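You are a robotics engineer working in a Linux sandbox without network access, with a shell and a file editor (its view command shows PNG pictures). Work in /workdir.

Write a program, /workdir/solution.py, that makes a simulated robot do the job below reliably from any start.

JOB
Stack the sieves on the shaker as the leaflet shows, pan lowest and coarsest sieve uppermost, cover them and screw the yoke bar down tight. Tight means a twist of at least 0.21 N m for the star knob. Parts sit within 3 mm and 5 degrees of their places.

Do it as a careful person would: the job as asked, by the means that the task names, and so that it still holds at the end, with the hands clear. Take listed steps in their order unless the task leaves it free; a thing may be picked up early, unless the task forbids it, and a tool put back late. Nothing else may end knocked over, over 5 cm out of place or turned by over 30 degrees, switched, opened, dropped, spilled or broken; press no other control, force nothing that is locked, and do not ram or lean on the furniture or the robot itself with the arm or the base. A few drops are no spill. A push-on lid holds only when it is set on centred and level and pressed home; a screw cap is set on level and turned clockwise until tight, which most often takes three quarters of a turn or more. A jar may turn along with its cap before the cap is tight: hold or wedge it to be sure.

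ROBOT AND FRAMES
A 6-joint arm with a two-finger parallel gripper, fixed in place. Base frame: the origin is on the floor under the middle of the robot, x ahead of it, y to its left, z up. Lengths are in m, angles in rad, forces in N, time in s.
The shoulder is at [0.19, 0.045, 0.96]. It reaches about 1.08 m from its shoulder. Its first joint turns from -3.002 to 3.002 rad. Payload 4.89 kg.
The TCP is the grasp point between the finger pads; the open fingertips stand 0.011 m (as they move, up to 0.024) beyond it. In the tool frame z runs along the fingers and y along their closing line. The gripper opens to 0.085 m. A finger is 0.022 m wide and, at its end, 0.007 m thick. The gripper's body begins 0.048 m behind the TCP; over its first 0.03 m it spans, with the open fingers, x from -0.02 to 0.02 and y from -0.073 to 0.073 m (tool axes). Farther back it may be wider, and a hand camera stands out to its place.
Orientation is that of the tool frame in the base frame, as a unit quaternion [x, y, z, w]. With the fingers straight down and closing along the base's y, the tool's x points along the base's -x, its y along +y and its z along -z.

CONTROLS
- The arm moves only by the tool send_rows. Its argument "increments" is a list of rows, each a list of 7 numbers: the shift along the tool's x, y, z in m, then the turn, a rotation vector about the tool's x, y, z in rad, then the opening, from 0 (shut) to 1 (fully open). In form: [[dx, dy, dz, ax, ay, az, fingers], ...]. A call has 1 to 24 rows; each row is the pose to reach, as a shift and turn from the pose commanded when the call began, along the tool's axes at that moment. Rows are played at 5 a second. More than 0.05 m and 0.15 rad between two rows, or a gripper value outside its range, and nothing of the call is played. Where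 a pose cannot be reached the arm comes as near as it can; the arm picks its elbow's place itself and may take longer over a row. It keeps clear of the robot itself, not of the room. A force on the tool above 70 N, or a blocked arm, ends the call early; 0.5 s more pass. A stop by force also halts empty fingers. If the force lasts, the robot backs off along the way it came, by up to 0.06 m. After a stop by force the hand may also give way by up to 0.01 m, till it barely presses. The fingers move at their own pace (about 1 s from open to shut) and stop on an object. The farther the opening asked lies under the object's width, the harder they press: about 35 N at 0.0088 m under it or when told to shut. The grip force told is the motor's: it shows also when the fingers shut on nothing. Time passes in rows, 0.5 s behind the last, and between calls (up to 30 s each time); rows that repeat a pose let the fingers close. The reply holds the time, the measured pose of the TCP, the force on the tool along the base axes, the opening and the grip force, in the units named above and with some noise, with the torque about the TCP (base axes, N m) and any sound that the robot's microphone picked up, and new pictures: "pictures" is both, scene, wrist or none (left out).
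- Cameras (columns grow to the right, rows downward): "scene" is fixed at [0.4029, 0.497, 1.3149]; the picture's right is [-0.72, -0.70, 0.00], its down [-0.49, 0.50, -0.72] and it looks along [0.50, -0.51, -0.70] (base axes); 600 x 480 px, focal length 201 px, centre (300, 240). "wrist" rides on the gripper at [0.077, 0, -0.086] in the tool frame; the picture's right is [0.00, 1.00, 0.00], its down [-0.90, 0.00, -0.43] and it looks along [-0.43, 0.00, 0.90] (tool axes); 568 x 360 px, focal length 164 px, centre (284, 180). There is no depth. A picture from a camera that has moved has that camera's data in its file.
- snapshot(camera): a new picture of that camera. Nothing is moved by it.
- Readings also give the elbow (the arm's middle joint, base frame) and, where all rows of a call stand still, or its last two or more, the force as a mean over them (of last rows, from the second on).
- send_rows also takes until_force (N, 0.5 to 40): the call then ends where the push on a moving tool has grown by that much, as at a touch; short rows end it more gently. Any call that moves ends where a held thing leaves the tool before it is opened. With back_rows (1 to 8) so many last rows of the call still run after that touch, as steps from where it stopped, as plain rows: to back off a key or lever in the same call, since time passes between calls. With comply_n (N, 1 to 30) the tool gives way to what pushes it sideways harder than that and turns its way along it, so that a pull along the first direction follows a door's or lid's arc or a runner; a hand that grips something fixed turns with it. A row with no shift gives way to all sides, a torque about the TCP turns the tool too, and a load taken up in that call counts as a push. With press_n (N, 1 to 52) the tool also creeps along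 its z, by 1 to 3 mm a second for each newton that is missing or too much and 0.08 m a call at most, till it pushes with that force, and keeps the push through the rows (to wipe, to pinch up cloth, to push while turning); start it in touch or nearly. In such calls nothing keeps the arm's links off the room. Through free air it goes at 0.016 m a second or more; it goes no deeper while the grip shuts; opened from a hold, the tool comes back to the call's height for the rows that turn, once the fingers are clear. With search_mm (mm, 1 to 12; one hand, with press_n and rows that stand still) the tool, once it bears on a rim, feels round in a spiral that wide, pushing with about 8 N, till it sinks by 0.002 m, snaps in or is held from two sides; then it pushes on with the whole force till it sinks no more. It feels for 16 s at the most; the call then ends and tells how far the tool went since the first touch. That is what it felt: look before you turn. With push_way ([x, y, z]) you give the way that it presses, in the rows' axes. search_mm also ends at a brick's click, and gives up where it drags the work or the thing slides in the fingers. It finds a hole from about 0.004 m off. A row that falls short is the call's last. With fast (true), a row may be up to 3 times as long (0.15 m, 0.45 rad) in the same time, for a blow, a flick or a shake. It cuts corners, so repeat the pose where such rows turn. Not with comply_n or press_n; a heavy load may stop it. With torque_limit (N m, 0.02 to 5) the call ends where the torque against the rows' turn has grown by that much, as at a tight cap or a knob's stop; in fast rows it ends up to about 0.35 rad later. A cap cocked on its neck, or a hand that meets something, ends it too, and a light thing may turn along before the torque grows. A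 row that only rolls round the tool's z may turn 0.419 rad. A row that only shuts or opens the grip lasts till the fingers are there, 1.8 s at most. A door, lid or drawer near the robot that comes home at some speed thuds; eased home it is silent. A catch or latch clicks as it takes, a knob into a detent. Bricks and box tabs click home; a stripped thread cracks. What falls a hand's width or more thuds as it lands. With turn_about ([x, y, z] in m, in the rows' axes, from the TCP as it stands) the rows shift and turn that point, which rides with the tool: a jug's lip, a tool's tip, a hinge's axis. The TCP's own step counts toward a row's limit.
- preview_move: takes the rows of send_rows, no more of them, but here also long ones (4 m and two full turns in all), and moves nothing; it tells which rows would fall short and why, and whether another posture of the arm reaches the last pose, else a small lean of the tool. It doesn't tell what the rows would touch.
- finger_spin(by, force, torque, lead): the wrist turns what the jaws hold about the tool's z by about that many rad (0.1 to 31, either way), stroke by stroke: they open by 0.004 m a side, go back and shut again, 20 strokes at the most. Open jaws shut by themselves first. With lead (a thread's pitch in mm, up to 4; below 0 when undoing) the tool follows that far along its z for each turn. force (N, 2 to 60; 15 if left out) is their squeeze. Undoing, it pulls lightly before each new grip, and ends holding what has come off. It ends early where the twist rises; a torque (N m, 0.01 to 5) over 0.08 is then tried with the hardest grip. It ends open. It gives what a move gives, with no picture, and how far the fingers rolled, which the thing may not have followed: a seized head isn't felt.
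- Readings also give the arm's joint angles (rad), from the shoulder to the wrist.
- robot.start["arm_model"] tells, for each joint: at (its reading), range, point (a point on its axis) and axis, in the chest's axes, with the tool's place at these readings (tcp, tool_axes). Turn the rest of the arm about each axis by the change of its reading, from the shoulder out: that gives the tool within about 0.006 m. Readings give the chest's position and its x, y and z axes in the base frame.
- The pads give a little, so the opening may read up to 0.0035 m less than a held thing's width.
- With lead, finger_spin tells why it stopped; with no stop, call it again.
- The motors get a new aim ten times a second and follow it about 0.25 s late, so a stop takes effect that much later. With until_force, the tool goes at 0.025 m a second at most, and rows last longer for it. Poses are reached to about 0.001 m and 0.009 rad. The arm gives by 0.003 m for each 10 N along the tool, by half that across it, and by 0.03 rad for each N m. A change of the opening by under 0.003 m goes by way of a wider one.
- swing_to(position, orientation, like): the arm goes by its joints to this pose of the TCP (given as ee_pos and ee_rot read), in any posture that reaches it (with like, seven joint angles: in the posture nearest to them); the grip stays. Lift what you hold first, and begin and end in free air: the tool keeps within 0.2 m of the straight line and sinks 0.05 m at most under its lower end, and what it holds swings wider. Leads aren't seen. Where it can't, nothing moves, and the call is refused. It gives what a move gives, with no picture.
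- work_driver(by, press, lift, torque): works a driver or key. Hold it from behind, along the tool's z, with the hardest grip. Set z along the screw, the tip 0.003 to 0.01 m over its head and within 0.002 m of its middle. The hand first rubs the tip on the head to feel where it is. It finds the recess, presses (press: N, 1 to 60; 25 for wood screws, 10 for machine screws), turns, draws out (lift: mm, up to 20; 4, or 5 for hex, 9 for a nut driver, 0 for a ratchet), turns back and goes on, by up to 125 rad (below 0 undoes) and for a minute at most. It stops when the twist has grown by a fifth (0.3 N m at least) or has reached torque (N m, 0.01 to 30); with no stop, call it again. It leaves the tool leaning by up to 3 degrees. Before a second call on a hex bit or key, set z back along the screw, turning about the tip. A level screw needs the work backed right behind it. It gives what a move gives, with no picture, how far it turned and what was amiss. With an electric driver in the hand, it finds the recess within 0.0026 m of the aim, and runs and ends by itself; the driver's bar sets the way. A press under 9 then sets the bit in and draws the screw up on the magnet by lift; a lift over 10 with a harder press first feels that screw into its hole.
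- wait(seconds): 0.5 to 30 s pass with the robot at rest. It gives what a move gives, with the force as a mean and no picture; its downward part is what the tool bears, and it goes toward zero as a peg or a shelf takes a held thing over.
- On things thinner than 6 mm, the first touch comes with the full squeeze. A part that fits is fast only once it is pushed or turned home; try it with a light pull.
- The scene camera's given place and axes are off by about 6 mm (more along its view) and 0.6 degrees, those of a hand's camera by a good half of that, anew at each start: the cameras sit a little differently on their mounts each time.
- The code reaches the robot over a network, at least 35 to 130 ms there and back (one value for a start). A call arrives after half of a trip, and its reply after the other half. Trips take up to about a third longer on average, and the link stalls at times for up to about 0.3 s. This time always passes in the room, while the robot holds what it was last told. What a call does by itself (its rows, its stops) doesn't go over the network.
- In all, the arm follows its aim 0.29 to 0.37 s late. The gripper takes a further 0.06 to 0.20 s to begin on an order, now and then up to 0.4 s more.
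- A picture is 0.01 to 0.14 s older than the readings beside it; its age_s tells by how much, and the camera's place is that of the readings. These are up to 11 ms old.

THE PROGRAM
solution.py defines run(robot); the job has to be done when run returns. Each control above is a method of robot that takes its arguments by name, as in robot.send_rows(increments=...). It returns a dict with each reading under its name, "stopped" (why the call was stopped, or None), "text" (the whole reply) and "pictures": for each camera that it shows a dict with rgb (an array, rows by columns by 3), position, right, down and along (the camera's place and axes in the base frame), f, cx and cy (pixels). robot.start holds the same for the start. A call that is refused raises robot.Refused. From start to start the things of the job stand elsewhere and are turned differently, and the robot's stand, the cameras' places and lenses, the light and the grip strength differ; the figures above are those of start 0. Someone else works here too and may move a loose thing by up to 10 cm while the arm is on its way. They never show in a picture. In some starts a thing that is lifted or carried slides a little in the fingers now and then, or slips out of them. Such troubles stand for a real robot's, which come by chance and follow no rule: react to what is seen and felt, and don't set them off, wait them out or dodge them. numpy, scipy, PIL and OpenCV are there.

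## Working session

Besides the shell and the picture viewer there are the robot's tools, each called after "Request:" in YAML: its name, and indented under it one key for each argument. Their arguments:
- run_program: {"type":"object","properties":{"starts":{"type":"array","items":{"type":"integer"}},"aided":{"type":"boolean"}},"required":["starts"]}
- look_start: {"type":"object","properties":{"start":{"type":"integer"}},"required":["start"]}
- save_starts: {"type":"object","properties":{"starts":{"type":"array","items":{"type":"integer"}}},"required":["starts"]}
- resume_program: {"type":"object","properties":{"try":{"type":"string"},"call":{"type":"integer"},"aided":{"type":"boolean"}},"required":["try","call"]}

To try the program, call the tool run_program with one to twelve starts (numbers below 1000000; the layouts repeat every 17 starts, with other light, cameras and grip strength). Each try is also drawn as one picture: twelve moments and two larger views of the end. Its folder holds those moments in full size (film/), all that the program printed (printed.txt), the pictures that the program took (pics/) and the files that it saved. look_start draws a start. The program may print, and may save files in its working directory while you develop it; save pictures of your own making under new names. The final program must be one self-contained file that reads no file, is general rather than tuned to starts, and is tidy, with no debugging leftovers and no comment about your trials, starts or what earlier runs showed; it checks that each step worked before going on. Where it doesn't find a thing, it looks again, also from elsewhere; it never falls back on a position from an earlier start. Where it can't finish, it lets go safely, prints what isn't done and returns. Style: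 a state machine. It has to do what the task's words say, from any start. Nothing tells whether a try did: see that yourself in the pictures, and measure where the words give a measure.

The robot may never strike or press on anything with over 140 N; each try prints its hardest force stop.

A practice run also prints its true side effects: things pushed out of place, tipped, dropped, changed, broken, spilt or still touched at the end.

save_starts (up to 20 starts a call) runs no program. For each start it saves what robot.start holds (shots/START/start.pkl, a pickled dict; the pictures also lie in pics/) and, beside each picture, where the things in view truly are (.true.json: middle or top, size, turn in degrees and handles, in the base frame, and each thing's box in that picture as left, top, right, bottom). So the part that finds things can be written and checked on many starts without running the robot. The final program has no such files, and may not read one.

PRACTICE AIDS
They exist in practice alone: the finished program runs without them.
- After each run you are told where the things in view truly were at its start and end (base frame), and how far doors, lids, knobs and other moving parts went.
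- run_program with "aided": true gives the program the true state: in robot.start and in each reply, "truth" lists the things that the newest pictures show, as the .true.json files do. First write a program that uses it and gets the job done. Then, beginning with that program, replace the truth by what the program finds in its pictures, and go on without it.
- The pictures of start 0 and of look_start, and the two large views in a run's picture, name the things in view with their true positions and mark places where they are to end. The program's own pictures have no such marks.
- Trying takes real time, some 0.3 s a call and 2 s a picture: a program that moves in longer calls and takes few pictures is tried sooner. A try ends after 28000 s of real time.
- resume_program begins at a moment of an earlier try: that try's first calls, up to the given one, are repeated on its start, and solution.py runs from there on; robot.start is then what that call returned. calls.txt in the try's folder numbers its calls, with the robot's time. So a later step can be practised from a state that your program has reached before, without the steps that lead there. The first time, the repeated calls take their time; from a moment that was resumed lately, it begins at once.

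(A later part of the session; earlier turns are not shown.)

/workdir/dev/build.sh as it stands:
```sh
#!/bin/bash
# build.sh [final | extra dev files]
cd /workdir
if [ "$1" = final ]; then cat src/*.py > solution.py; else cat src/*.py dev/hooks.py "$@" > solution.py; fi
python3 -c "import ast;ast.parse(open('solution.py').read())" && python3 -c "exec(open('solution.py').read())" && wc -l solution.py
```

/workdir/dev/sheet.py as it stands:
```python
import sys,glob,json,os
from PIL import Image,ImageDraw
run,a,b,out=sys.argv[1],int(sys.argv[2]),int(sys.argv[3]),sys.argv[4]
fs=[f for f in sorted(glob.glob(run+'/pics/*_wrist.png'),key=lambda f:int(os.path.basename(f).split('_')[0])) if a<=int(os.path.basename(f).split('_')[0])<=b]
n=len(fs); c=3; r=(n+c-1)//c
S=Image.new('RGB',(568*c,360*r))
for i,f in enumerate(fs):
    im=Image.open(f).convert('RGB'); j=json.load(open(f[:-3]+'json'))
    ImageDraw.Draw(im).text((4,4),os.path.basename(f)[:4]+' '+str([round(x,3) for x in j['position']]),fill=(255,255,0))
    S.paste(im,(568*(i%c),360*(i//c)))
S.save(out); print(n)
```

Request:
run_program:
  starts: [112,113,114,115,116,117,118,119,120,121,122,123]

```text
start 112: the program ran to its end; ended at 913 s after 268 calls; force stops 0; side effects: none; picture: runs/030_start112/film.png
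truly, at the start (base frame, m): catch pan middle [1.045, -0.116, 0.757], turned -109.0 degrees; dust sieve middle [0.675, 0.534, 0.757], turned -56.0 degrees; sand sieve middle [0.585, 0.064, 0.757], turned 9.0 degrees; grit sieve middle [0.457, 0.409, 0.757], turned -139.0 degrees; gravel sieve middle [0.768, -0.031, 0.757], turned 70.0 degrees; sieve cover middle [0.503, 0.259, 0.755], turned 91.0 degrees; yoke bar middle [0.943, 0.061, 0.748], turned 147.0 degrees; star knob middle [0.712, 0.368, 0.749], turned -21.0 degrees; star knob middle [0.537, 0.492, 0.749], turned 18.0 degrees
truly, at the end (base frame, m): catch pan middle [0.741, 0.176, 0.81], turned 18.0 degrees; dust sieve middle [0.742, 0.176, 0.835], turned 22.0 degrees; sand sieve middle [0.742, 0.175, 0.86], turned 136.0 degrees; grit sieve middle [0.742, 0.175, 0.885], turned 42.0 degrees; gravel sieve middle [0.741, 0.175, 0.91], turned 75.0 degrees; sieve cover middle [0.741, 0.174, 0.934], turned 61.0 degrees; yoke bar middle [0.743, 0.175, 0.958], turned 135.0 degrees; star knob middle [0.785, 0.132, 0.975], turned -18.0 degrees; star knob middle [0.697, 0.219, 0.975], turned -25.0 degrees; leaflet middle [0.939, 0.371, 0.873], turned -53.0 degrees
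pan: the hand leans too much to fit it
grit sieve: it slipped out of the fingers
star knob: the hand leans too much to fit it

start 113: the program ran to its end; ended at 919 s after 261 calls; force stops 0; side effects: none; picture: runs/030_start113/film.png
truly, at the start (base frame, m): catch pan middle [0.896, -0.214, 0.757], turned 89.0 degrees; dust sieve middle [0.585, 0.404, 0.757], turned 17.0 degrees; sand sieve middle [0.891, 0.147, 0.757], turned 24.0 degrees; grit sieve middle [0.371, 0.403, 0.757], turned -130.0 degrees; gravel sieve middle [0.59, 0.015, 0.757], turned -147.0 degrees; sieve cover middle [0.478, 0.297, 0.755], turned -120.0 degrees; yoke bar middle [0.866, -0.071, 0.748], turned -155.0 degrees; star knob middle [0.79, 0.291, 0.749], turned -160.0 degrees; star knob middle [0.487, 0.533, 0.749], turned -166.0 degrees
truly, at the end (base frame, m): catch pan middle [0.67, 0.175, 0.81], turned -130.0 degrees; dust sieve middle [0.671, 0.175, 0.835], turned 106.0 degrees; sand sieve middle [0.671, 0.176, 0.86], turned 154.0 degrees; grit sieve middle [0.671, 0.175, 0.885], turned 131.0 degrees; gravel sieve middle [0.67, 0.175, 0.91], turned 162.0 degrees; sieve cover middle [0.67, 0.176, 0.934], turned -160.0 degrees; yoke bar middle [0.671, 0.175, 0.958], turned 134.0 degrees; star knob middle [0.714, 0.132, 0.975], turned -162.0 degrees; star knob middle [0.626, 0.219, 0.975], turned 146.0 degrees; leaflet middle [0.963, 0.341, 0.873], turned -43.0 degrees
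yoke bar: it slipped out of the fingers
star knob: the hand leans too much to fit it

start 114: the program ran to its end; ended at 2083 s after 879 calls; force stops 0; side effects: shaker nut on the floor; picture: runs/030_start114/film.png
truly, at the start (base frame, m): catch pan middle [0.849, -0.281, 0.757], turned -156.0 degrees; dust sieve middle [0.572, -0.018, 0.757], turned -74.0 degrees; sand sieve middle [0.872, -0.046, 0.757], turned -75.0 degrees; grit sieve middle [0.434, 0.403, 0.757], turned -30.0 degrees; gravel sieve middle [0.741, -0.154, 0.757], turned 133.0 degrees; sieve cover middle [0.413, 0.2, 0.755], turned 145.0 degrees; yoke bar middle [0.944, -0.176, 0.748], turned 174.0 degrees; star knob middle [0.499, 0.325, 0.749], turned 10.0 degrees; star knob middle [0.642, 0.303, 0.749], turned -175.0 degrees
truly, at the end (base frame, m): catch pan middle [0.671, 0.104, 0.81], turned -4.0 degrees; dust sieve middle [0.671, 0.104, 0.835], turned 28.0 degrees; sand sieve middle [0.671, 0.105, 0.86], turned 176.0 degrees; grit sieve middle [0.67, 0.105, 0.885], turned -129.0 degrees; gravel sieve middle [0.671, 0.105, 0.91], turned 115.0 degrees; sieve cover middle [0.671, 0.104, 0.934], turned 115.0 degrees; yoke bar middle [0.671, 0.103, 0.958], turned 135.0 degrees; star knob middle [0.499, 0.325, 0.749], turned 10.0 degrees; leaflet middle [0.965, 0.264, 0.873], turned -40.0 degrees
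dust sieve: it slipped out of the fingers
sand sieve: it slipped out of the fingers
sand sieve: it slipped out of the fingers
yoke bar: it slipped out of the fingers
yoke bar: it slipped out of the fingers
star knob: the hand leans too much to fit it
star knob: it slipped out of the fingers
star knob: it does not sit in its place
star knob: it is not where it was
star knob: it is not where it was
star knob: it is not where it was
star knob: it is not where it was
star knob: it is not where it was
star knob: it is not where it was
star knob: it is not where it was
star knob: it is not where it was
star knob: it is not where it was
star knob: it is not where it was
star knob: it is not where it was
star knob: it is not where it was
Cannot go on: it is not where it was
Not done: fit the star knob, fit the star knob

start 115: the program ran to its end; ended at 874 s after 232 calls; force stops 0; side effects: none; picture: runs/030_start115/film.png
truly, at the start (base frame, m): catch pan middle [0.76, -0.105, 0.757], turned 115.0 degrees; dust sieve middle [0.399, 0.374, 0.757], turned -161.0 degrees; sand sieve middle [0.624, -0.038, 0.757], turned 98.0 degrees; grit sieve middle [0.472, 0.535, 0.757], turned -35.0 degrees; gravel sieve middle [0.484, 0.007, 0.757], turned 165.0 degrees; sieve cover middle [0.266, 0.315, 0.755], turned 112.0 degrees; yoke bar middle [0.824, 0.043, 0.748], turned -32.0 degrees; star knob middle [0.27, 0.519, 0.749], turned 141.0 degrees; star knob middle [0.311, 0.468, 0.749], turned 125.0 degrees
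truly, at the end (base frame, m): catch pan middle [0.529, 0.175, 0.81], turned -107.0 degrees; dust sieve middle [0.528, 0.176, 0.835], turned -121.0 degrees; sand sieve middle [0.529, 0.176, 0.86], turned -131.0 degrees; grit sieve middle [0.529, 0.176, 0.885], turned -135.0 degrees; gravel sieve middle [0.529, 0.177, 0.91], turned 93.0 degrees; sieve cover middle [0.529, 0.177, 0.934], turned 53.0 degrees; yoke bar middle [0.528, 0.176, 0.958], turned -45.0 degrees; star knob middle [0.485, 0.219, 0.975], turned 83.0 degrees; star knob middle [0.573, 0.132, 0.975], turned -9.0 degrees; leaflet middle [0.779, 0.408, 0.873], turned -54.0 degrees

start 116: the program ran to its end; ended at 1003 s after 312 calls; force stops 0; side effects: none; picture: runs/030_start116/film.png
truly, at the start (base frame, m): catch pan middle [0.773, -0.239, 0.757], turned -147.0 degrees; dust sieve middle [0.29, 0.252, 0.757], turned 3.0 degrees; sand sieve middle [0.821, 0.024, 0.757], turned 140.0 degrees; grit sieve middle [0.492, -0.005, 0.757], turned -149.0 degrees; gravel sieve middle [0.976, -0.24, 0.757], turned -99.0 degrees; sieve cover middle [0.618, -0.128, 0.755], turned 17.0 degrees; yoke bar middle [0.893, -0.112, 0.748], turned -144.0 degrees; star knob middle [0.534, 0.213, 0.749], turned 96.0 degrees; star knob middle [0.401, 0.297, 0.749], turned 123.0 degrees
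truly, at the end (base frame, m): catch pan middle [0.635, 0.069, 0.81], turned 1.0 degrees; dust sieve middle [0.635, 0.069, 0.835], turned 89.0 degrees; sand sieve middle [0.635, 0.07, 0.86], turned -94.0 degrees; grit sieve middle [0.634, 0.07, 0.885], turned 31.0 degrees; gravel sieve middle [0.635, 0.07, 0.91], turned 151.0 degrees; sieve cover middle [0.635, 0.07, 0.934], turned 57.0 degrees; yoke bar middle [0.635, 0.07, 0.958], turned 135.0 degrees; star knob middle [0.679, 0.026, 0.975], turned 73.0 degrees; star knob middle [0.591, 0.113, 0.975], turned 84.0 degrees; leaflet middle [0.824, 0.33, 0.873], turned -50.0 degrees
dust sieve: it slipped out of the fingers
sand sieve: it slipped out of the fingers
sand sieve: it is not where it was
grit sieve: it slipped out of the fingers

start 117: the program ran to its end; ended at 929 s after 281 calls; force stops 0; side effects: none; picture: runs/030_start117/film.png
truly, at the start (base frame, m): catch pan middle [0.808, 0.075, 0.757], turned 65.0 degrees; dust sieve middle [0.412, 0.307, 0.757], turned -147.0 degrees; sand sieve middle [0.493, 0.042, 0.757], turned 82.0 degrees; grit sieve middle [0.486, 0.544, 0.757], turned -173.0 degrees; gravel sieve middle [0.665, -0.078, 0.757], turned -138.0 degrees; sieve cover middle [0.346, 0.143, 0.755], turned -12.0 degrees; yoke bar middle [0.864, -0.032, 0.748], turned -117.0 degrees; star knob middle [0.4, 0.424, 0.749], turned 174.0 degrees; star knob middle [0.652, 0.333, 0.749], turned -77.0 degrees
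truly, at the end (base frame, m): catch pan middle [0.599, 0.175, 0.81], turned -143.0 degrees; dust sieve middle [0.6, 0.175, 0.835], turned -49.0 degrees; sand sieve middle [0.6, 0.175, 0.86], turned -164.0 degrees; grit sieve middle [0.6, 0.175, 0.885], turned 86.0 degrees; gravel sieve middle [0.6, 0.175, 0.91], turned 129.0 degrees; sieve cover middle [0.6, 0.175, 0.934], turned -32.0 degrees; yoke bar middle [0.599, 0.175, 0.958], turned 135.0 degrees; star knob middle [0.556, 0.219, 0.975], turned 123.0 degrees; star knob middle [0.643, 0.132, 0.975], turned -36.0 degrees; leaflet middle [0.863, 0.368, 0.873], turned -36.0 degrees
dust sieve: it slipped out of the fingers
gravel sieve: it slipped out of the fingers
yoke bar: it slipped out of the fingers
star knob: the hand leans too much to fit it

start 118: the program ran to its end; ended at 1028 s after 254 calls; force stops 0; side effects: none; picture: runs/030_start118/film.png
truly, at the start (base frame, m): catch pan middle [0.393, -0.583, 0.757], turned 178.0 degrees; dust sieve middle [0.535, -0.072, 0.757], turned -90.0 degrees; sand sieve middle [0.661, -0.492, 0.757], turned 29.0 degrees; grit sieve middle [0.425, 0.121, 0.757], turned -114.0 degrees; gravel sieve middle [0.368, -0.417, 0.757], turned -21.0 degrees; sieve cover middle [0.389, -0.234, 0.755], turned 131.0 degrees; yoke bar middle [0.506, -0.595, 0.748], turned -70.0 degrees; star knob middle [0.686, 0.014, 0.749], turned -122.0 degrees; star knob middle [0.692, -0.274, 0.749], turned 81.0 degrees
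truly, at the end (base frame, m): catch pan middle [0.548, -0.3, 0.81], turned -81.0 degrees; dust sieve middle [0.549, -0.301, 0.835], turned 4.0 degrees; sand sieve middle [0.548, -0.301, 0.86], turned 163.0 degrees; grit sieve middle [0.548, -0.301, 0.885], turned 140.0 degrees; gravel sieve middle [0.548, -0.3, 0.91], turned -59.0 degrees; sieve cover middle [0.547, -0.3, 0.934], turned 115.0 degrees; yoke bar middle [0.548, -0.3, 0.958], turned -91.0 degrees; star knob middle [0.548, -0.238, 0.975], turned -170.0 degrees; star knob middle [0.548, -0.362, 0.975], turned 136.0 degrees; leaflet middle [0.867, -0.399, 0.873], turned -89.0 degrees
star knob: the hand leans too much to fit it

start 119: the program ran to its end; ended at 896 s after 250 calls; force stops 0; side effects: none; picture: runs/030_start119/film.png
truly, at the start (base frame, m): catch pan middle [1.007, -0.261, 0.757], turned -133.0 degrees; dust sieve middle [0.507, 0.257, 0.757], turned -138.0 degrees; sand sieve middle [0.621, -0.176, 0.757], turned -120.0 degrees; grit sieve middle [0.572, 0.362, 0.757], turned -165.0 degrees; gravel sieve middle [0.869, -0.379, 0.757], turned -61.0 degrees; sieve cover middle [0.539, -0.06, 0.755], turned -42.0 degrees; yoke bar middle [0.796, -0.15, 0.748], turned 73.0 degrees; star knob middle [0.471, 0.165, 0.749], turned -11.0 degrees; star knob middle [0.357, 0.161, 0.749], turned 127.0 degrees
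truly, at the end (base frame, m): catch pan middle [0.67, 0.034, 0.81], turned 5.0 degrees; dust sieve middle [0.67, 0.034, 0.835], turned -36.0 degrees; sand sieve middle [0.67, 0.034, 0.86], turned 14.0 degrees; grit sieve middle [0.67, 0.034, 0.885], turned 105.0 degrees; gravel sieve middle [0.67, 0.035, 0.91], turned -104.0 degrees; sieve cover middle [0.67, 0.035, 0.934], turned -52.0 degrees; yoke bar middle [0.671, 0.034, 0.958], turned 135.0 degrees; star knob middle [0.714, -0.01, 0.975], turned -50.0 degrees; star knob middle [0.626, 0.078, 0.975], turned 75.0 degrees; leaflet middle [0.887, 0.129, 0.873], turned -45.0 degrees
pan: the hand leans too much to fit it

start 120: the program ran to its end; ended at 859 s after 241 calls; force stops 0; side effects: none; picture: runs/030_start120/film.png
truly, at the start (base frame, m): catch pan middle [0.85, -0.13, 0.757], turned -96.0 degrees; dust sieve middle [0.473, 0.332, 0.757], turned -41.0 degrees; sand sieve middle [0.945, 0.036, 0.757], turned 54.0 degrees; grit sieve middle [0.304, 0.262, 0.757], turned -104.0 degrees; gravel sieve middle [0.581, 0.021, 0.757], turned -52.0 degrees; sieve cover middle [0.426, 0.204, 0.755], turned -121.0 degrees; yoke bar middle [0.744, 0.044, 0.748], turned 40.0 degrees; star knob middle [0.345, 0.357, 0.749], turned 25.0 degrees; star knob middle [0.38, 0.525, 0.749], turned -45.0 degrees
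truly, at the end (base frame, m): catch pan middle [0.635, 0.21, 0.81], turned 42.0 degrees; dust sieve middle [0.635, 0.21, 0.835], turned 55.0 degrees; sand sieve middle [0.634, 0.211, 0.86], turned 164.0 degrees; grit sieve middle [0.634, 0.21, 0.885], turned 165.0 degrees; gravel sieve middle [0.634, 0.21, 0.91], turned -91.0 degrees; sieve cover middle [0.635, 0.211, 0.934], turned -151.0 degrees; yoke bar middle [0.635, 0.21, 0.958], turned -45.0 degrees; star knob middle [0.679, 0.167, 0.975], turned -21.0 degrees; star knob middle [0.591, 0.255, 0.975], turned -108.0 degrees; leaflet middle [0.736, 0.39, 0.873], turned -32.0 degrees
dust sieve: it slipped out of the fingers

start 121: the program ran to its end; ended at 253 s after 86 calls; force stops 0; side effects: none; picture: runs/030_start121/film.png
truly, at the start (base frame, m): catch pan middle [0.743, -0.264, 0.757], turned -56.0 degrees; dust sieve middle [0.622, 0.295, 0.757], turned 105.0 degrees; sand sieve middle [0.865, -0.049, 0.757], turned 39.0 degrees; grit sieve middle [0.398, 0.374, 0.757], turned -59.0 degrees; gravel sieve middle [0.682, -0.139, 0.757], turned -133.0 degrees; sieve cover middle [0.535, -0.063, 0.755], turned 25.0 degrees; yoke bar middle [0.952, -0.156, 0.748], turned -124.0 degrees; star knob middle [0.526, 0.201, 0.749], turned 24.0 degrees; star knob middle [0.484, 0.292, 0.749], turned -5.0 degrees; leaflet middle [0.857, 0.311, 0.873], turned -47.0 degrees
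truly, at the end (base frame, m): catch pan middle [0.817, -0.3, 0.757], turned -41.0 degrees; dust sieve middle [0.622, 0.295, 0.757], turned 105.0 degrees; sand sieve middle [0.865, -0.049, 0.757], turned 39.0 degrees; grit sieve middle [0.398, 0.374, 0.757], turned -59.0 degrees; gravel sieve middle [0.682, -0.139, 0.757], turned -133.0 degrees; sieve cover middle [0.535, -0.063, 0.755], turned 25.0 degrees; yoke bar middle [0.952, -0.156, 0.748], turned -124.0 degrees; star knob middle [0.526, 0.201, 0.749], turned 24.0 degrees; star knob middle [0.484, 0.292, 0.749], turned -5.0 degrees
pan: it does not get to the bench
pan: it does not get to the bench
pan: it does not get to the bench
pan: it does not get to the bench
pan: it does not get to the bench
pan: it does not get to the bench
pan: it does not get to the bench
pan: it does not get to the bench
pan: it does not get to the bench
pan: it does not get to the bench
pan: it does not get to the bench
pan: it does not get to the bench
pan: it does not get to the bench
pan: it does not get to the bench
pan: it does not get to the bench
Cannot go on: it does not get to the bench
Not done: fit the pan, fit the dust sieve, fit the sand sieve, fit the grit sieve, fit the gravel sieve, fit the cover, fit the yoke bar, fit the star knob, fit the star knob

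start 122: the program ran to its end; ended at 1201 s after 392 calls; force stops 0; side effects: none; picture: runs/030_start122/film.png
truly, at the start (base frame, m): catch pan middle [0.887, -0.302, 0.757], turned 2.0 degrees; dust sieve middle [0.354, 0.224, 0.757], turned 50.0 degrees; sand sieve middle [0.772, -0.111, 0.757], turned 170.0 degrees; grit sieve middle [0.416, 0.346, 0.757], turned 110.0 degrees; gravel sieve middle [0.606, -0.042, 0.757], turned 67.0 degrees; sieve cover middle [0.471, 0.073, 0.755], turned 62.0 degrees; yoke bar middle [0.817, 0.151, 0.748], turned -51.0 degrees; star knob middle [0.591, 0.321, 0.749], turned -80.0 degrees; star knob middle [0.514, 0.381, 0.749], turned -108.0 degrees
truly, at the end (base frame, m): catch pan middle [0.67, 0.104, 0.81], turned 132.0 degrees; dust sieve middle [0.67, 0.105, 0.835], turned 151.0 degrees; sand sieve middle [0.67, 0.106, 0.86], turned -49.0 degrees; grit sieve middle [0.67, 0.106, 0.885], turned 20.0 degrees; gravel sieve middle [0.67, 0.106, 0.91], turned -3.0 degrees; sieve cover middle [0.669, 0.105, 0.934], turned 52.0 degrees; yoke bar middle [0.669, 0.105, 0.958], turned 135.0 degrees; star knob middle [0.714, 0.061, 0.975], turned -131.0 degrees; star knob middle [0.626, 0.149, 0.975], turned -158.0 degrees; leaflet middle [0.893, 0.322, 0.873], turned -43.0 degrees
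yoke bar: the fingers did not get hold of it
yoke bar: it is not where it was
yoke bar: it slipped out of the fingers
yoke bar: it slipped out of the fingers
yoke bar: it is not where it was
yoke bar: it slipped out of the fingers
yoke bar: it does not sit in its place
yoke bar: it is not where it was
star knob: the hand leans too much to fit it

start 123: the program ran to its end; ended at 857 s after 247 calls; force stops 0; side effects: none; picture: runs/030_start123/film.png
truly, at the start (base frame, m): catch pan middle [1.031, -0.08, 0.757], turned -95.0 degrees; dust sieve middle [0.528, 0.287, 0.757], turned 158.0 degrees; sand sieve middle [0.547, -0.018, 0.757], turned 96.0 degrees; grit sieve middle [0.309, 0.259, 0.757], turned -156.0 degrees; gravel sieve middle [0.689, -0.085, 0.757], turned 112.0 degrees; sieve cover middle [0.421, 0.124, 0.755], turned 6.0 degrees; yoke bar middle [0.854, -0.082, 0.748], turned 47.0 degrees; star knob middle [0.423, 0.46, 0.749], turned 80.0 degrees; star knob middle [0.397, 0.398, 0.749], turned -26.0 degrees
truly, at the end (base frame, m): catch pan middle [0.635, 0.139, 0.81], turned 43.0 degrees; dust sieve middle [0.634, 0.139, 0.835], turned -98.0 degrees; sand sieve middle [0.634, 0.139, 0.86], turned -153.0 degrees; grit sieve middle [0.635, 0.139, 0.885], turned 116.0 degrees; gravel sieve middle [0.635, 0.139, 0.91], turned 92.0 degrees; sieve cover middle [0.635, 0.139, 0.934], turned -13.0 degrees; yoke bar middle [0.635, 0.14, 0.958], turned -45.0 degrees; star knob middle [0.591, 0.184, 0.975], turned 22.0 degrees; star knob middle [0.679, 0.096, 0.975], turned -91.0 degrees; leaflet middle [0.877, 0.257, 0.873], turned -54.0 degrees
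pan: the hand leans too much to fit it
```

```bash
cd /workdir; sed -n 28,90p runs/030_start121/calls.txt | tr '\n' ';'; python3 dev/sheet.py runs/030_start121 30 200 /tmp/a.png; ls runs/030_start121/pics | grep png | tr '\n' ' '
```

```text
28 76.6 s send_rows;29 77.7 s wait;30 77.8 s snapshot;31 83.1 s send_rows;32 84.5 s send_rows;33 85.6 s wait;34 85.7 s snapshot;35 90.3 s send_rows;36 91.4 s wait;37 91.5 s snapshot;38 96.5 s send_rows;39 97.5 s wait;40 97.6 s snapshot;41 102.6 s send_rows;42 103.7 s wait;43 103.8 s snapshot;44 111.1 s send_rows;45 112.3 s send_rows;46 115.0 s send_rows;47 117.2 s send_rows;48 117.3 s snapshot;49 119.2 s send_rows;50 121.4 s send_rows;51 124.4 s send_rows;52 127.7 s send_rows;53 132.1 s send_rows;54 135.5 s send_rows;55 139.9 s send_rows;56 143.3 s send_rows;57 147.7 s send_rows;58 151.1 s send_rows;59 155.5 s send_rows;60 158.9 s send_rows;61 163.3 s send_rows;62 166.8 s send_rows;63 171.2 s send_rows;64 174.6 s send_rows;65 179.0 s send_rows;66 182.4 s send_rows;67 186.8 s send_rows;68 190.3 s send_rows;69 194.9 s send_rows;70 198.4 s send_rows;71 202.8 s send_rows;72 206.2 s send_rows;73 210.6 s send_rows;74 214.1 s send_rows;75 218.5 s send_rows;76 222.0 s send_rows;77 226.4 s send_rows;78 229.9 s send_rows;79 234.3 s send_rows;80 237.8 s send_rows;81 242.2 s send_rows;82 245.7 s send_rows;83 246.8 s send_rows;84 248.6 s send_rows;85 250.2 s send_rows;86 252.7 s send_rows;7
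000_scene.png 000_wrist.png 002_wrist.png 005_wrist.png 007_wrist.png 010_wrist.png 012_wrist.png 015_wrist.png 017_wrist.png 020_wrist.png 022_wrist.png 025_wrist.png 027_wrist.png 032_wrist.png 037_wrist.png 042_wrist.png 046_wrist.png 050_wrist.png 054_wrist.png 061_wrist.png 
```

View /workdir/runs/030_start121/film.png

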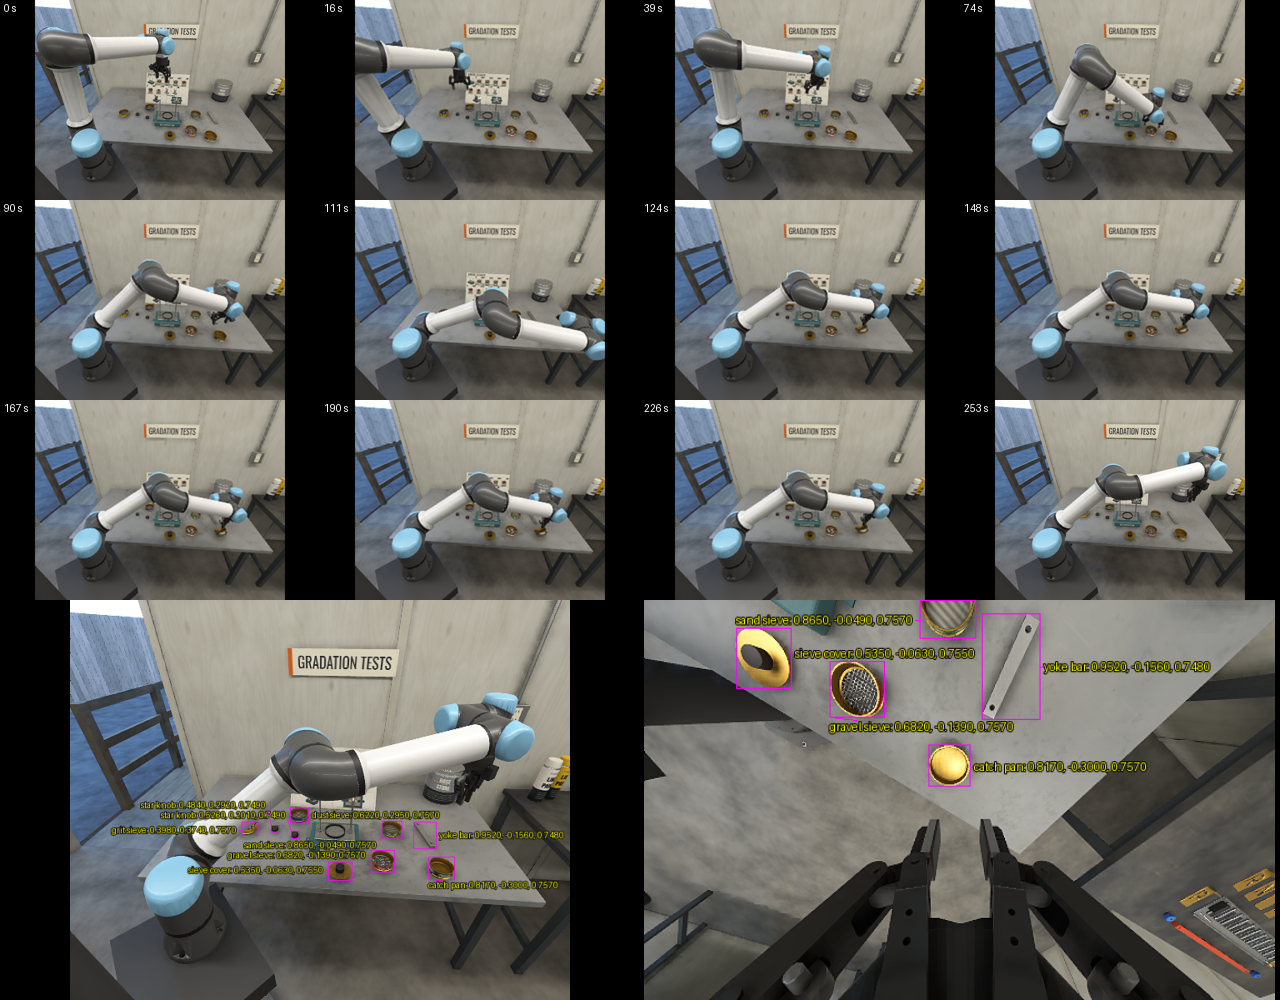

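View /tmp/a.png

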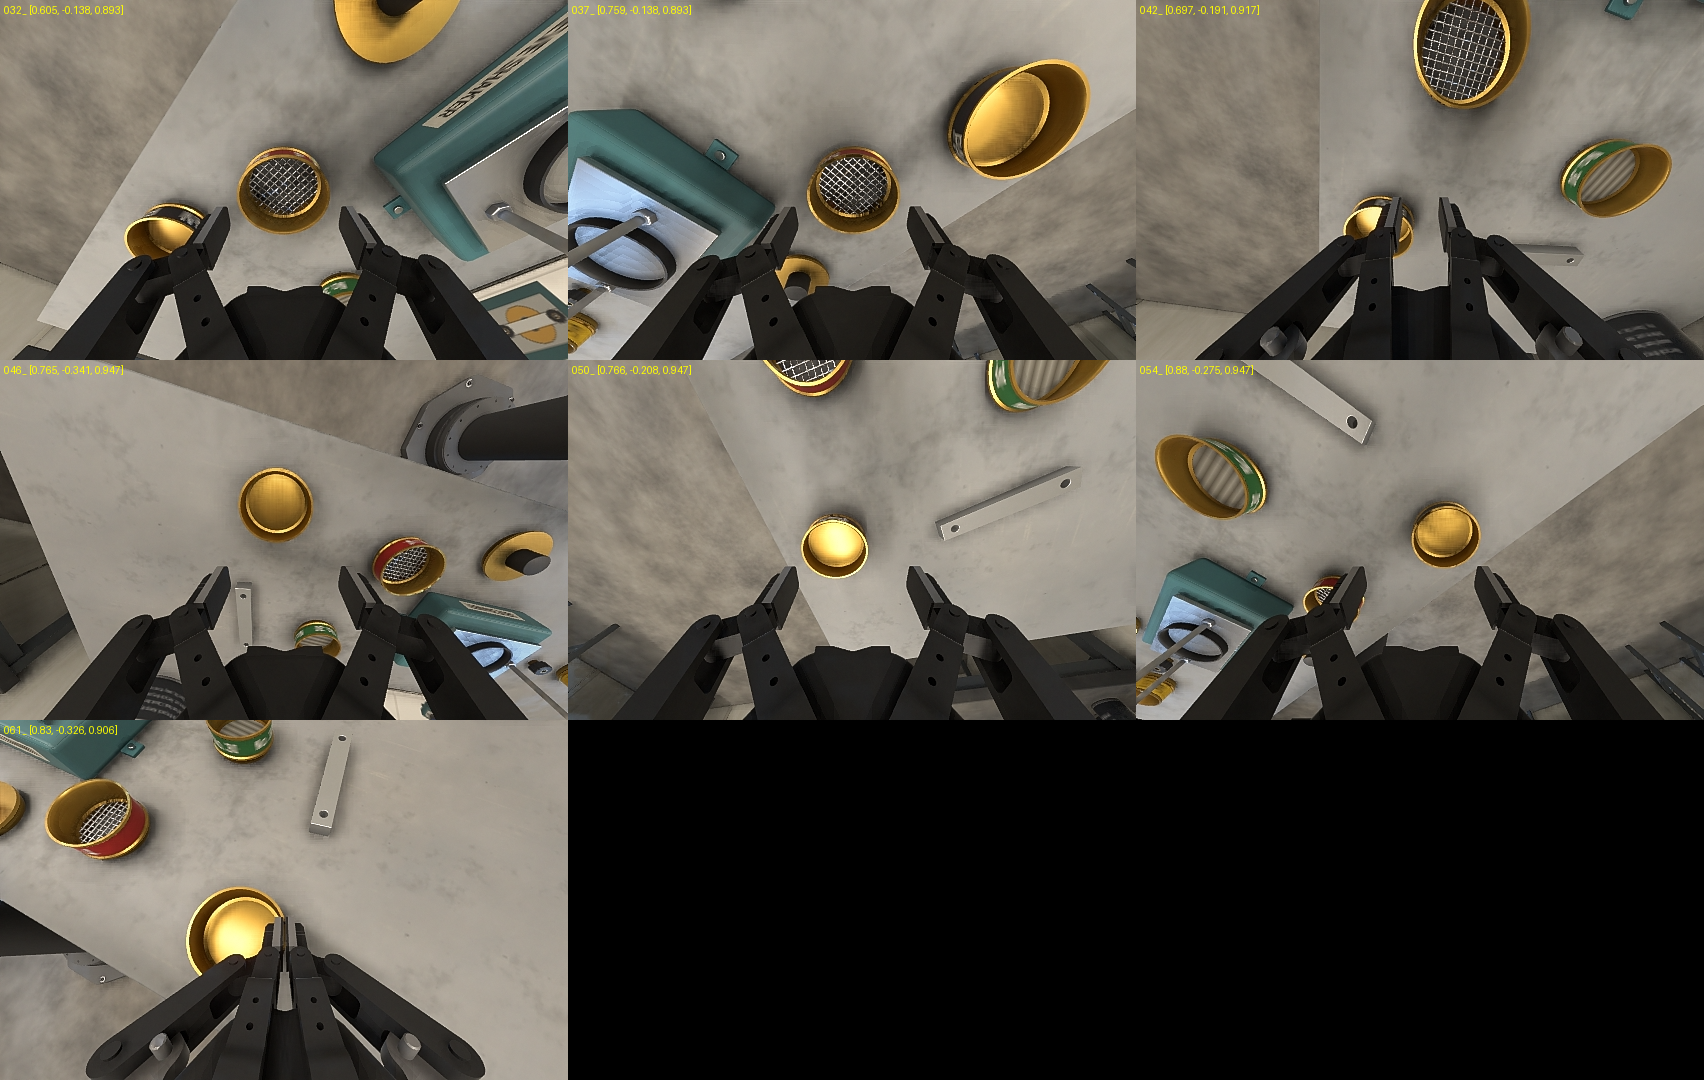

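```bash
cd /workdir && ls runs/030_start114/pics | grep png | sort -n | tr '\n' ' ' | cut -c1-2200 | sed 's/_wrist.png//g'; sed -n '/^class Finder/,$p' src/55_fallen.py
```

```text
000_scene.png 000 002 005 007 010 012 015 017 020 022 025 027 032 037 042 047 052 062 065 070 079 083 088 097 102 107 116 120 124 132 137 141 149 154 158 163 171 175 180 184 192 196 201 205 213 217 222 229 232 237 244 247 252 256 264 268 272 282 286 291 295 298 301 305 309 312 316 318 320 322 325 327 329 331 333 335 340 343 346 350 354 357 361 364 367 373 375 377 379 381 383 385 387 389 391 396 399 402 407 412 415 419 422 425 431 433 435 437 439 441 443 445 447 449 455 459 462 466 470 473 479 482 486 490 492 494 496 498 501 503 505 507 509 513 516 520 524 527 530 534 537 540 546 548 550 552 554 556 558 560 562 564 570 573 576 581 58
class Finder:
    """Finds a round part that lies in any attitude, by comparing painted patches with views from several sides."""

    MARGIN = 250

    def __init__(self, views, solids):
        self.views, self.images = views, []
        for view in views:
            brass, dark = signs(view.rgb)
            image = np.dstack([brass, dark, -np.maximum(np.maximum(brass, dark), 0.0)])
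            image *= view.free_of(solids)[..., None]
            self.images.append(np.pad(image.astype(np.float32), [(self.MARGIN,) * 2] * 2 + [(0, 0)]))

    def agreement(self, shape, middle, axis, offsets):
        """For a part moved by each offset, the area that bears it out; and the area that it covers."""
        pose = middle - axis * shape.height / 2, along_axis(axis)
        borne, covered = np.zeros(len(offsets)), 1e-12
        for view, image in zip(self.views, self.images):
            if not view.sees(view.project(middle)):
                continue
            patch, corner = paint(view, shape, pose)
            corners = view.project(middle + offsets) - view.project(middle) + corner + self.MARGIN
            corners = np.clip(corners, 0, np.array(image.shape[1::-1]) - patch.shape[1::-1] - 2)
            left, top = corners.min(axis=0).astype(int)
            right, bottom = corners.max(axis=0).astype(int) + patch.shape[1::-1] + 2
            sums = cv2.matchTemplate(image[top:bottom, left:right], patch, cv2.TM_CCORR)
            pixel_area = np.sum((view.place - middle) ** 2) / view.focal ** 2
            borne += pixel_area * view.sample(sums, (corners - [left, top])[None])[0]
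            covered += pixel_area * patch[..., :2].sum()
        return borne, covered

    def best(self, shape, middle, axes, offsets):
        results = []
        for axis in axes:
            borne, covered = self.agreement(shape, middle, axis, offsets)
            floor = BENCH_Z - 0.003 - lowest_point(shape, (middle - axis * shape.height / 2, along_axis(axis)))
            borne[offsets[:, 2] < min(floor, offsets[:, 2].max())] = -1.0
            results.append((borne.max(), borne.max() / covered, middle + offsets[np.argmax(borne)], axis))
        return sorted(results, key=lambda result: -result[0])

    def locate(self, shape, middle):
        """The part near a place; its score is the share of its picture that the views bear out."""
        starts = self.best(shape, middle, directions(120), lattice(0.9 * shape.radius, 8))
        results = []
        for sense in (1, -1):
            result = next(start for start in starts if sense * start[3] @ starts[0][3] > 0)
            for turn in (0.24, 0.16, 0.1, 0.06, 0.04):
                _, _, middle, axis = result
                tilts = rotation(np.array([turn * unit(a) for a in np.radians(np.arange(0, 360, 45))]))
                axes = [axis, *(tilts[:, :, 2] @ along_axis(axis).T)]
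                result = self.best(shape, middle, axes, lattice(turn * shape.radius + 0.001, 4))[0]
            results.append(result)
        _, score, middle, axis = max(results, key=lambda result: result[0])
        return Part(shape, middle - axis * shape.height / 2, along_axis(axis), score)


def locate_bar(views, middle, axes):
    """The yoke bar, where it hangs on the rods or lies on the cover somewhat off its place."""
    along, across, up = axes.T
    freedoms = [slide(up, 0.016, 8), swivel(across, 0.12, 4), slide(across, 0.008, 4), swivel(up, 0.12, 4),
                slide(along, 0.004, 1)]
    pose, score = fit_pose(views, YOKE, (middle + up * (0.012 - YOKE.height / 2), axes), freedoms)
    return Part(YOKE, *pose, score)


def right_way_up(view, part):
    """Whether a part on the bench looks more like standing upright than upside down."""
    if part.shape is not KNOB:
        return True
    return Finder([view], []).best(part.shape, part.middle, [UP, -UP], lattice(0.003, 2))[0][3][2] > 0


def come_to_rest(part):
    """Take a part that is found close to one of its resting poses on the bench to be in that pose."""
    shape, axis, middle = part.shape, part.axes[:, 2], part.middle
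    for rest in (UP, -UP, unit(np.arctan2(axis[1], axis[0]))):
        pose = middle - rest * shape.height / 2, along_axis(rest)
        gap = lowest_point(shape, pose) - BENCH_Z
        if rest @ axis > np.cos(0.005 / shape.radius) and abs(gap) < 0.005:
            part.place, part.axes = pose[0] - UP * gap, pose[1]
    return part
```

View /workdir/runs/030_start114/film.png

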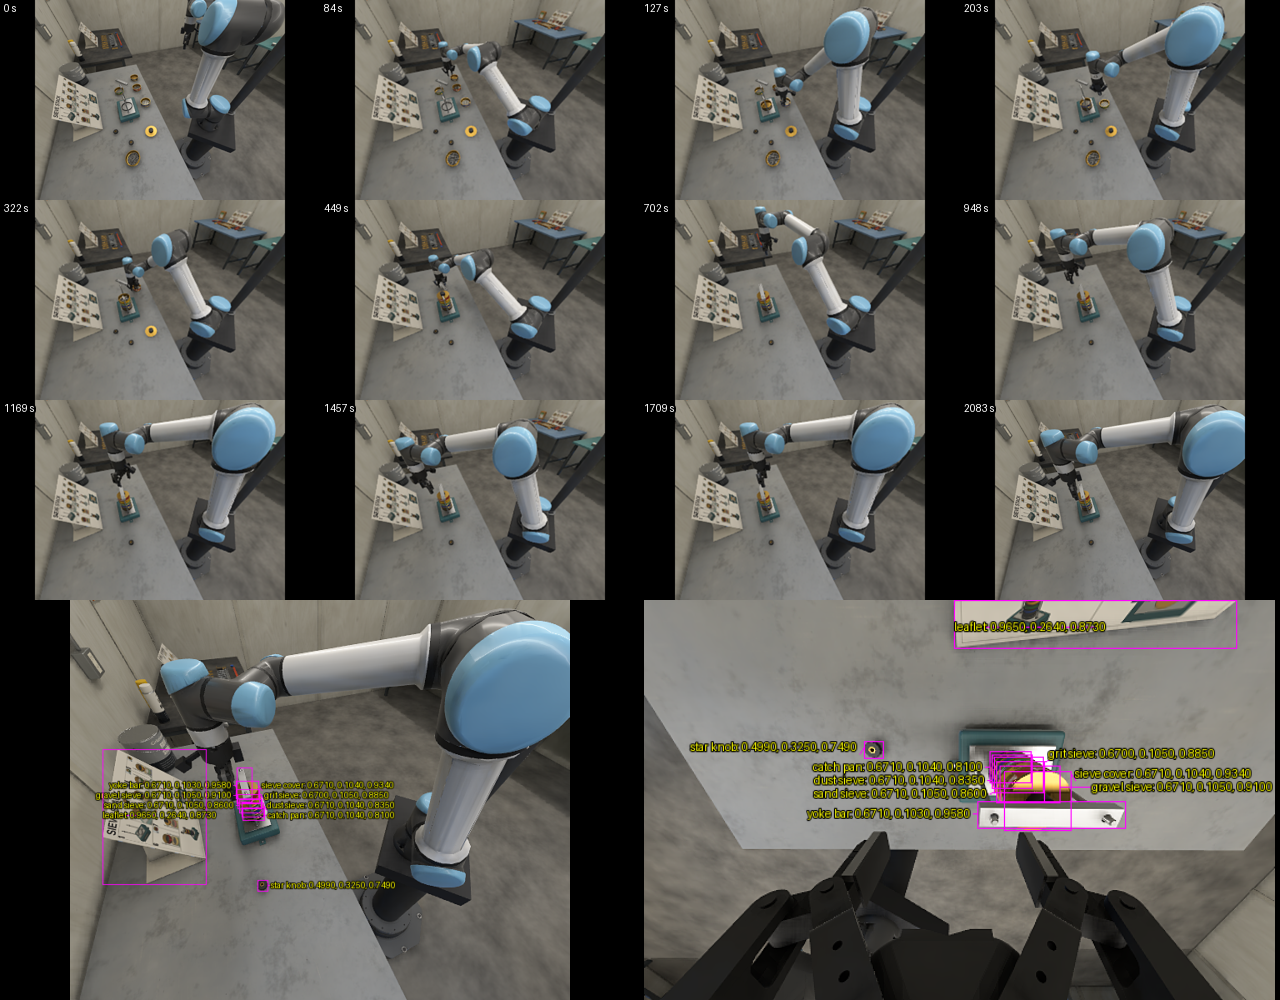

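```bash
cd /workdir && python3 dev/sheet.py runs/030_start114 282 312 /tmp/a.png; dev/build.sh; cat dev/t6.py
```

```text
9
2002 solution.py
import sys,glob,pickle,numpy as np
for run in sorted(sum([glob.glob('/workdir/runs/'+p) for p in sys.argv[1:]],[])):
    L=pickle.load(open(run+'/dev_log.pkl','rb')); g=None
    for i,e in enumerate(L[1:],1):
        r=e['reply']
        if e['tag']=='grasp' and e['call']=='snapshot': g=e['last']; nm=e['state']['step']
        if 'left the tool' in (r.get('stopped') or ''):
            p=np.array(r['ee_pos']); q=np.array(g['ee_pos']); T=None
            for f in L[i:]:
                for t in f['reply'].get('truth') or []:
                    if T is None and nm.split()[-1][-3:] in t['name'] and (nm.split()[0] in t['name']) and np.linalg.norm(np.array(t['centre'][:2])-p[:2])<.25: T=t
            print(run[14:],e['n'],nm,e['tag'],'dt %.1f'%(r['clock']-g['clock']),'xy %.2f'%np.linalg.norm((p-q)[:2]),'dz %.2f'%(p-q)[2],T and ('fell at %.2f'%np.linalg.norm(np.array(T['centre'][:2])-q[:2]),T['centre'][2],T['tilt']))
```

View /tmp/a.png

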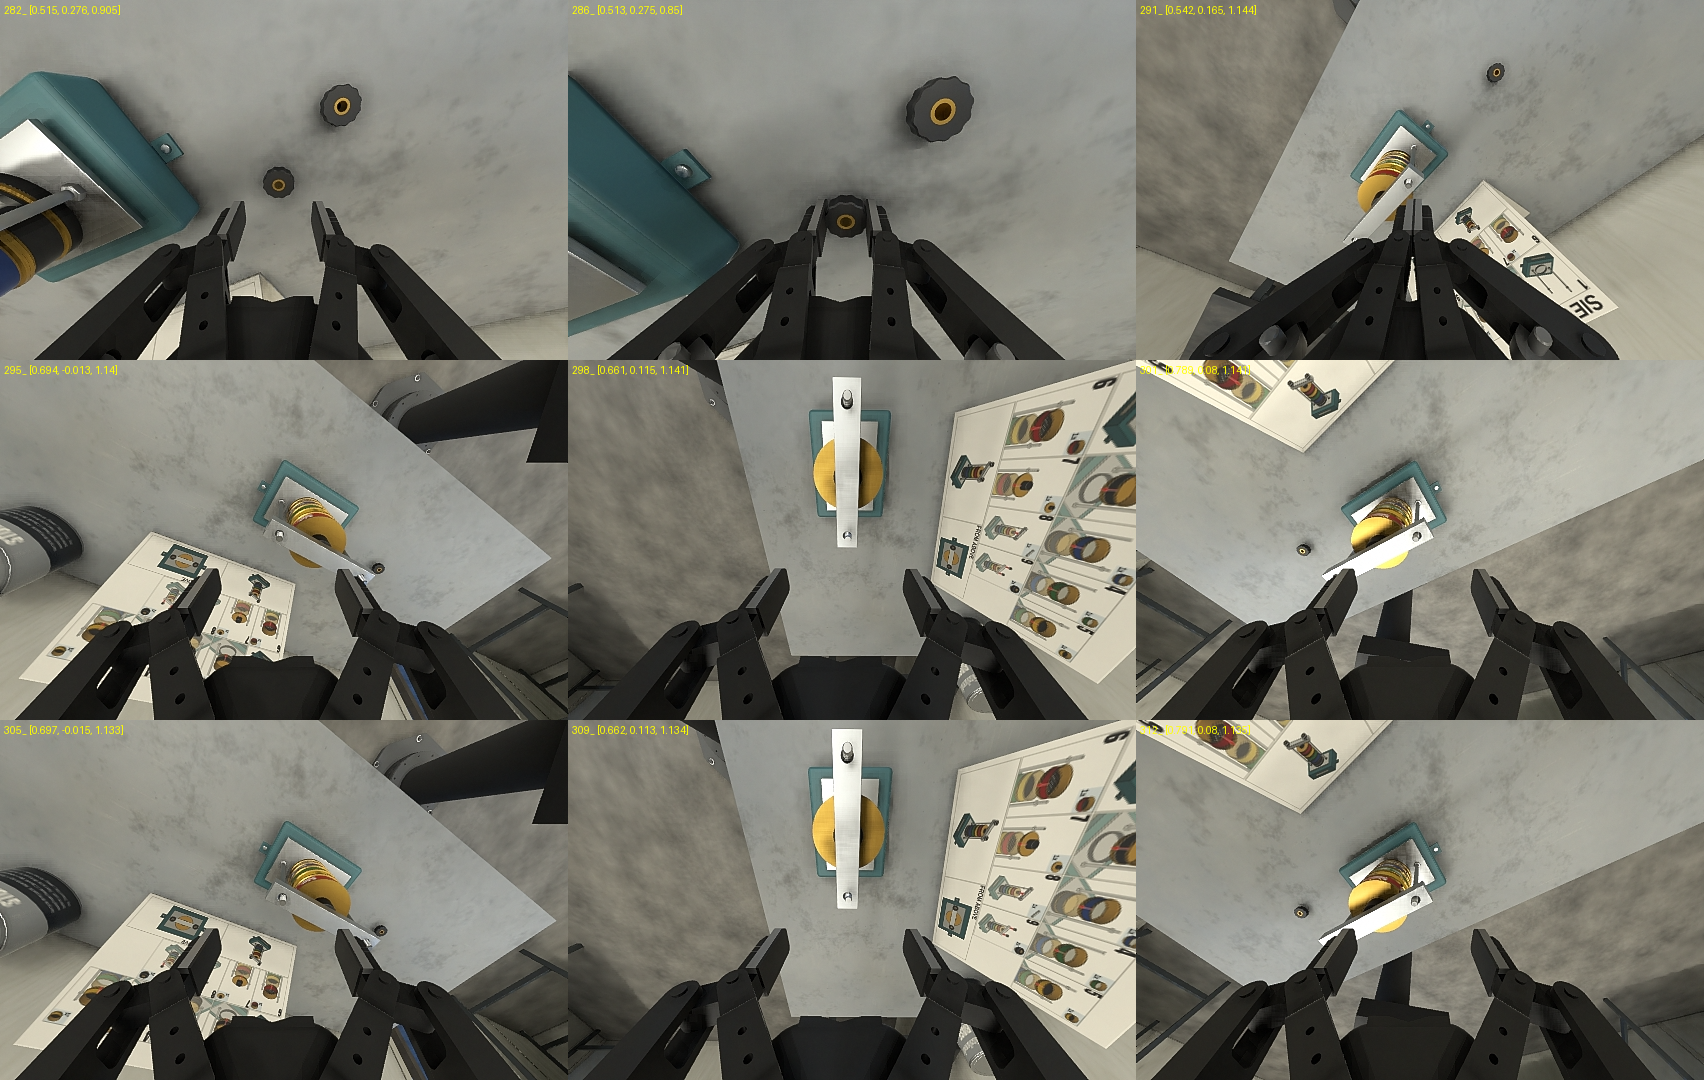

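Request:
run_program:
  starts: [121,114,107]
  aided: true

```text
start 121: the program ran to its end; ended at 883 s after 243 calls; force stops 0; side effects: none; picture: runs/031_start121/film.png
truly, at the start (base frame, m): catch pan middle [0.743, -0.264, 0.757], turned -56.0 degrees; dust sieve middle [0.622, 0.295, 0.757], turned 105.0 degrees; sand sieve middle [0.865, -0.049, 0.757], turned 39.0 degrees; grit sieve middle [0.398, 0.374, 0.757], turned -59.0 degrees; gravel sieve middle [0.682, -0.139, 0.757], turned -133.0 degrees; sieve cover middle [0.535, -0.063, 0.755], turned 25.0 degrees; yoke bar middle [0.952, -0.156, 0.748], turned -124.0 degrees; star knob middle [0.526, 0.201, 0.749], turned 24.0 degrees; star knob middle [0.484, 0.292, 0.749], turned -5.0 degrees; leaflet middle [0.857, 0.311, 0.873], turned -47.0 degrees
truly, at the end (base frame, m): catch pan middle [0.636, 0.07, 0.81], turned 95.0 degrees; dust sieve middle [0.636, 0.07, 0.835], turned -120.0 degrees; sand sieve middle [0.635, 0.07, 0.86], turned 174.0 degrees; grit sieve middle [0.635, 0.07, 0.885], turned -160.0 degrees; gravel sieve middle [0.635, 0.07, 0.91], turned -148.0 degrees; sieve cover middle [0.635, 0.07, 0.934], turned 25.0 degrees; yoke bar middle [0.634, 0.07, 0.958], turned 135.0 degrees; star knob middle [0.679, 0.026, 0.975], turned -5.0 degrees; star knob middle [0.591, 0.113, 0.975], turned -41.0 degrees; leaflet middle [0.857, 0.311, 0.873], turned -47.0 degrees

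start 114: the program ran to its end; ended at 900 s after 263 calls; force stops 0; side effects: none; picture: runs/031_start114/film.png
truly, at the start (base frame, m): catch pan middle [0.849, -0.281, 0.757], turned -156.0 degrees; dust sieve middle [0.572, -0.018, 0.757], turned -74.0 degrees; sand sieve middle [0.872, -0.046, 0.757], turned -75.0 degrees; grit sieve middle [0.434, 0.403, 0.757], turned -30.0 degrees; gravel sieve middle [0.741, -0.154, 0.757], turned 133.0 degrees; sieve cover middle [0.413, 0.2, 0.755], turned 145.0 degrees; yoke bar middle [0.944, -0.176, 0.748], turned 174.0 degrees; star knob middle [0.499, 0.325, 0.749], turned 10.0 degrees; star knob middle [0.642, 0.303, 0.749], turned -175.0 degrees
truly, at the end (base frame, m): catch pan middle [0.671, 0.105, 0.81], turned 41.0 degrees; dust sieve middle [0.671, 0.104, 0.835], turned 29.0 degrees; sand sieve middle [0.67, 0.104, 0.86], turned 54.0 degrees; grit sieve middle [0.67, 0.105, 0.885], turned -129.0 degrees; gravel sieve middle [0.67, 0.104, 0.91], turned 115.0 degrees; sieve cover middle [0.669, 0.104, 0.934], turned 115.0 degrees; yoke bar middle [0.671, 0.105, 0.958], turned 135.0 degrees; star knob middle [0.626, 0.149, 0.975], turned -36.0 degrees; star knob middle [0.714, 0.061, 0.975], turned 139.0 degrees; leaflet middle [0.965, 0.264, 0.873], turned -40.0 degrees
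pan: it slipped out of the fingers
star knob: the hand leans too much to fit it

start 107: the program ran to its end; ended at 928 s after 253 calls; force stops 0; side effects: none; picture: runs/031_start107/film.png
truly, at the start (base frame, m): catch pan middle [0.566, -0.085, 0.757], turned 139.0 degrees; dust sieve middle [0.219, 0.315, 0.757], turned -146.0 degrees; sand sieve middle [0.718, 0.103, 0.757], turned 54.0 degrees; grit sieve middle [0.353, 0.114, 0.757], turned 5.0 degrees; gravel sieve middle [0.456, -0.003, 0.757], turned 52.0 degrees; sieve cover middle [0.338, 0.442, 0.755], turned -32.0 degrees; yoke bar middle [0.796, -0.093, 0.748], turned -72.0 degrees; star knob middle [0.526, 0.346, 0.749], turned 76.0 degrees; star knob middle [0.472, 0.457, 0.749], turned -124.0 degrees
truly, at the end (base frame, m): catch pan middle [0.529, 0.175, 0.81], turned -80.0 degrees; dust sieve middle [0.53, 0.174, 0.835], turned -67.0 degrees; sand sieve middle [0.529, 0.175, 0.86], turned -116.0 degrees; grit sieve middle [0.529, 0.175, 0.885], turned -64.0 degrees; gravel sieve middle [0.529, 0.176, 0.91], turned -22.0 degrees; sieve cover middle [0.529, 0.176, 0.934], turned -96.0 degrees; yoke bar middle [0.528, 0.175, 0.958], turned -45.0 degrees; star knob middle [0.573, 0.132, 0.975], turned 108.0 degrees; star knob middle [0.485, 0.219, 0.975], turned -174.0 degrees; leaflet middle [0.804, 0.377, 0.873], turned -33.0 degrees
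gravel sieve: it slipped out of the fingers
star knob: the hand leans too much to fit it
```

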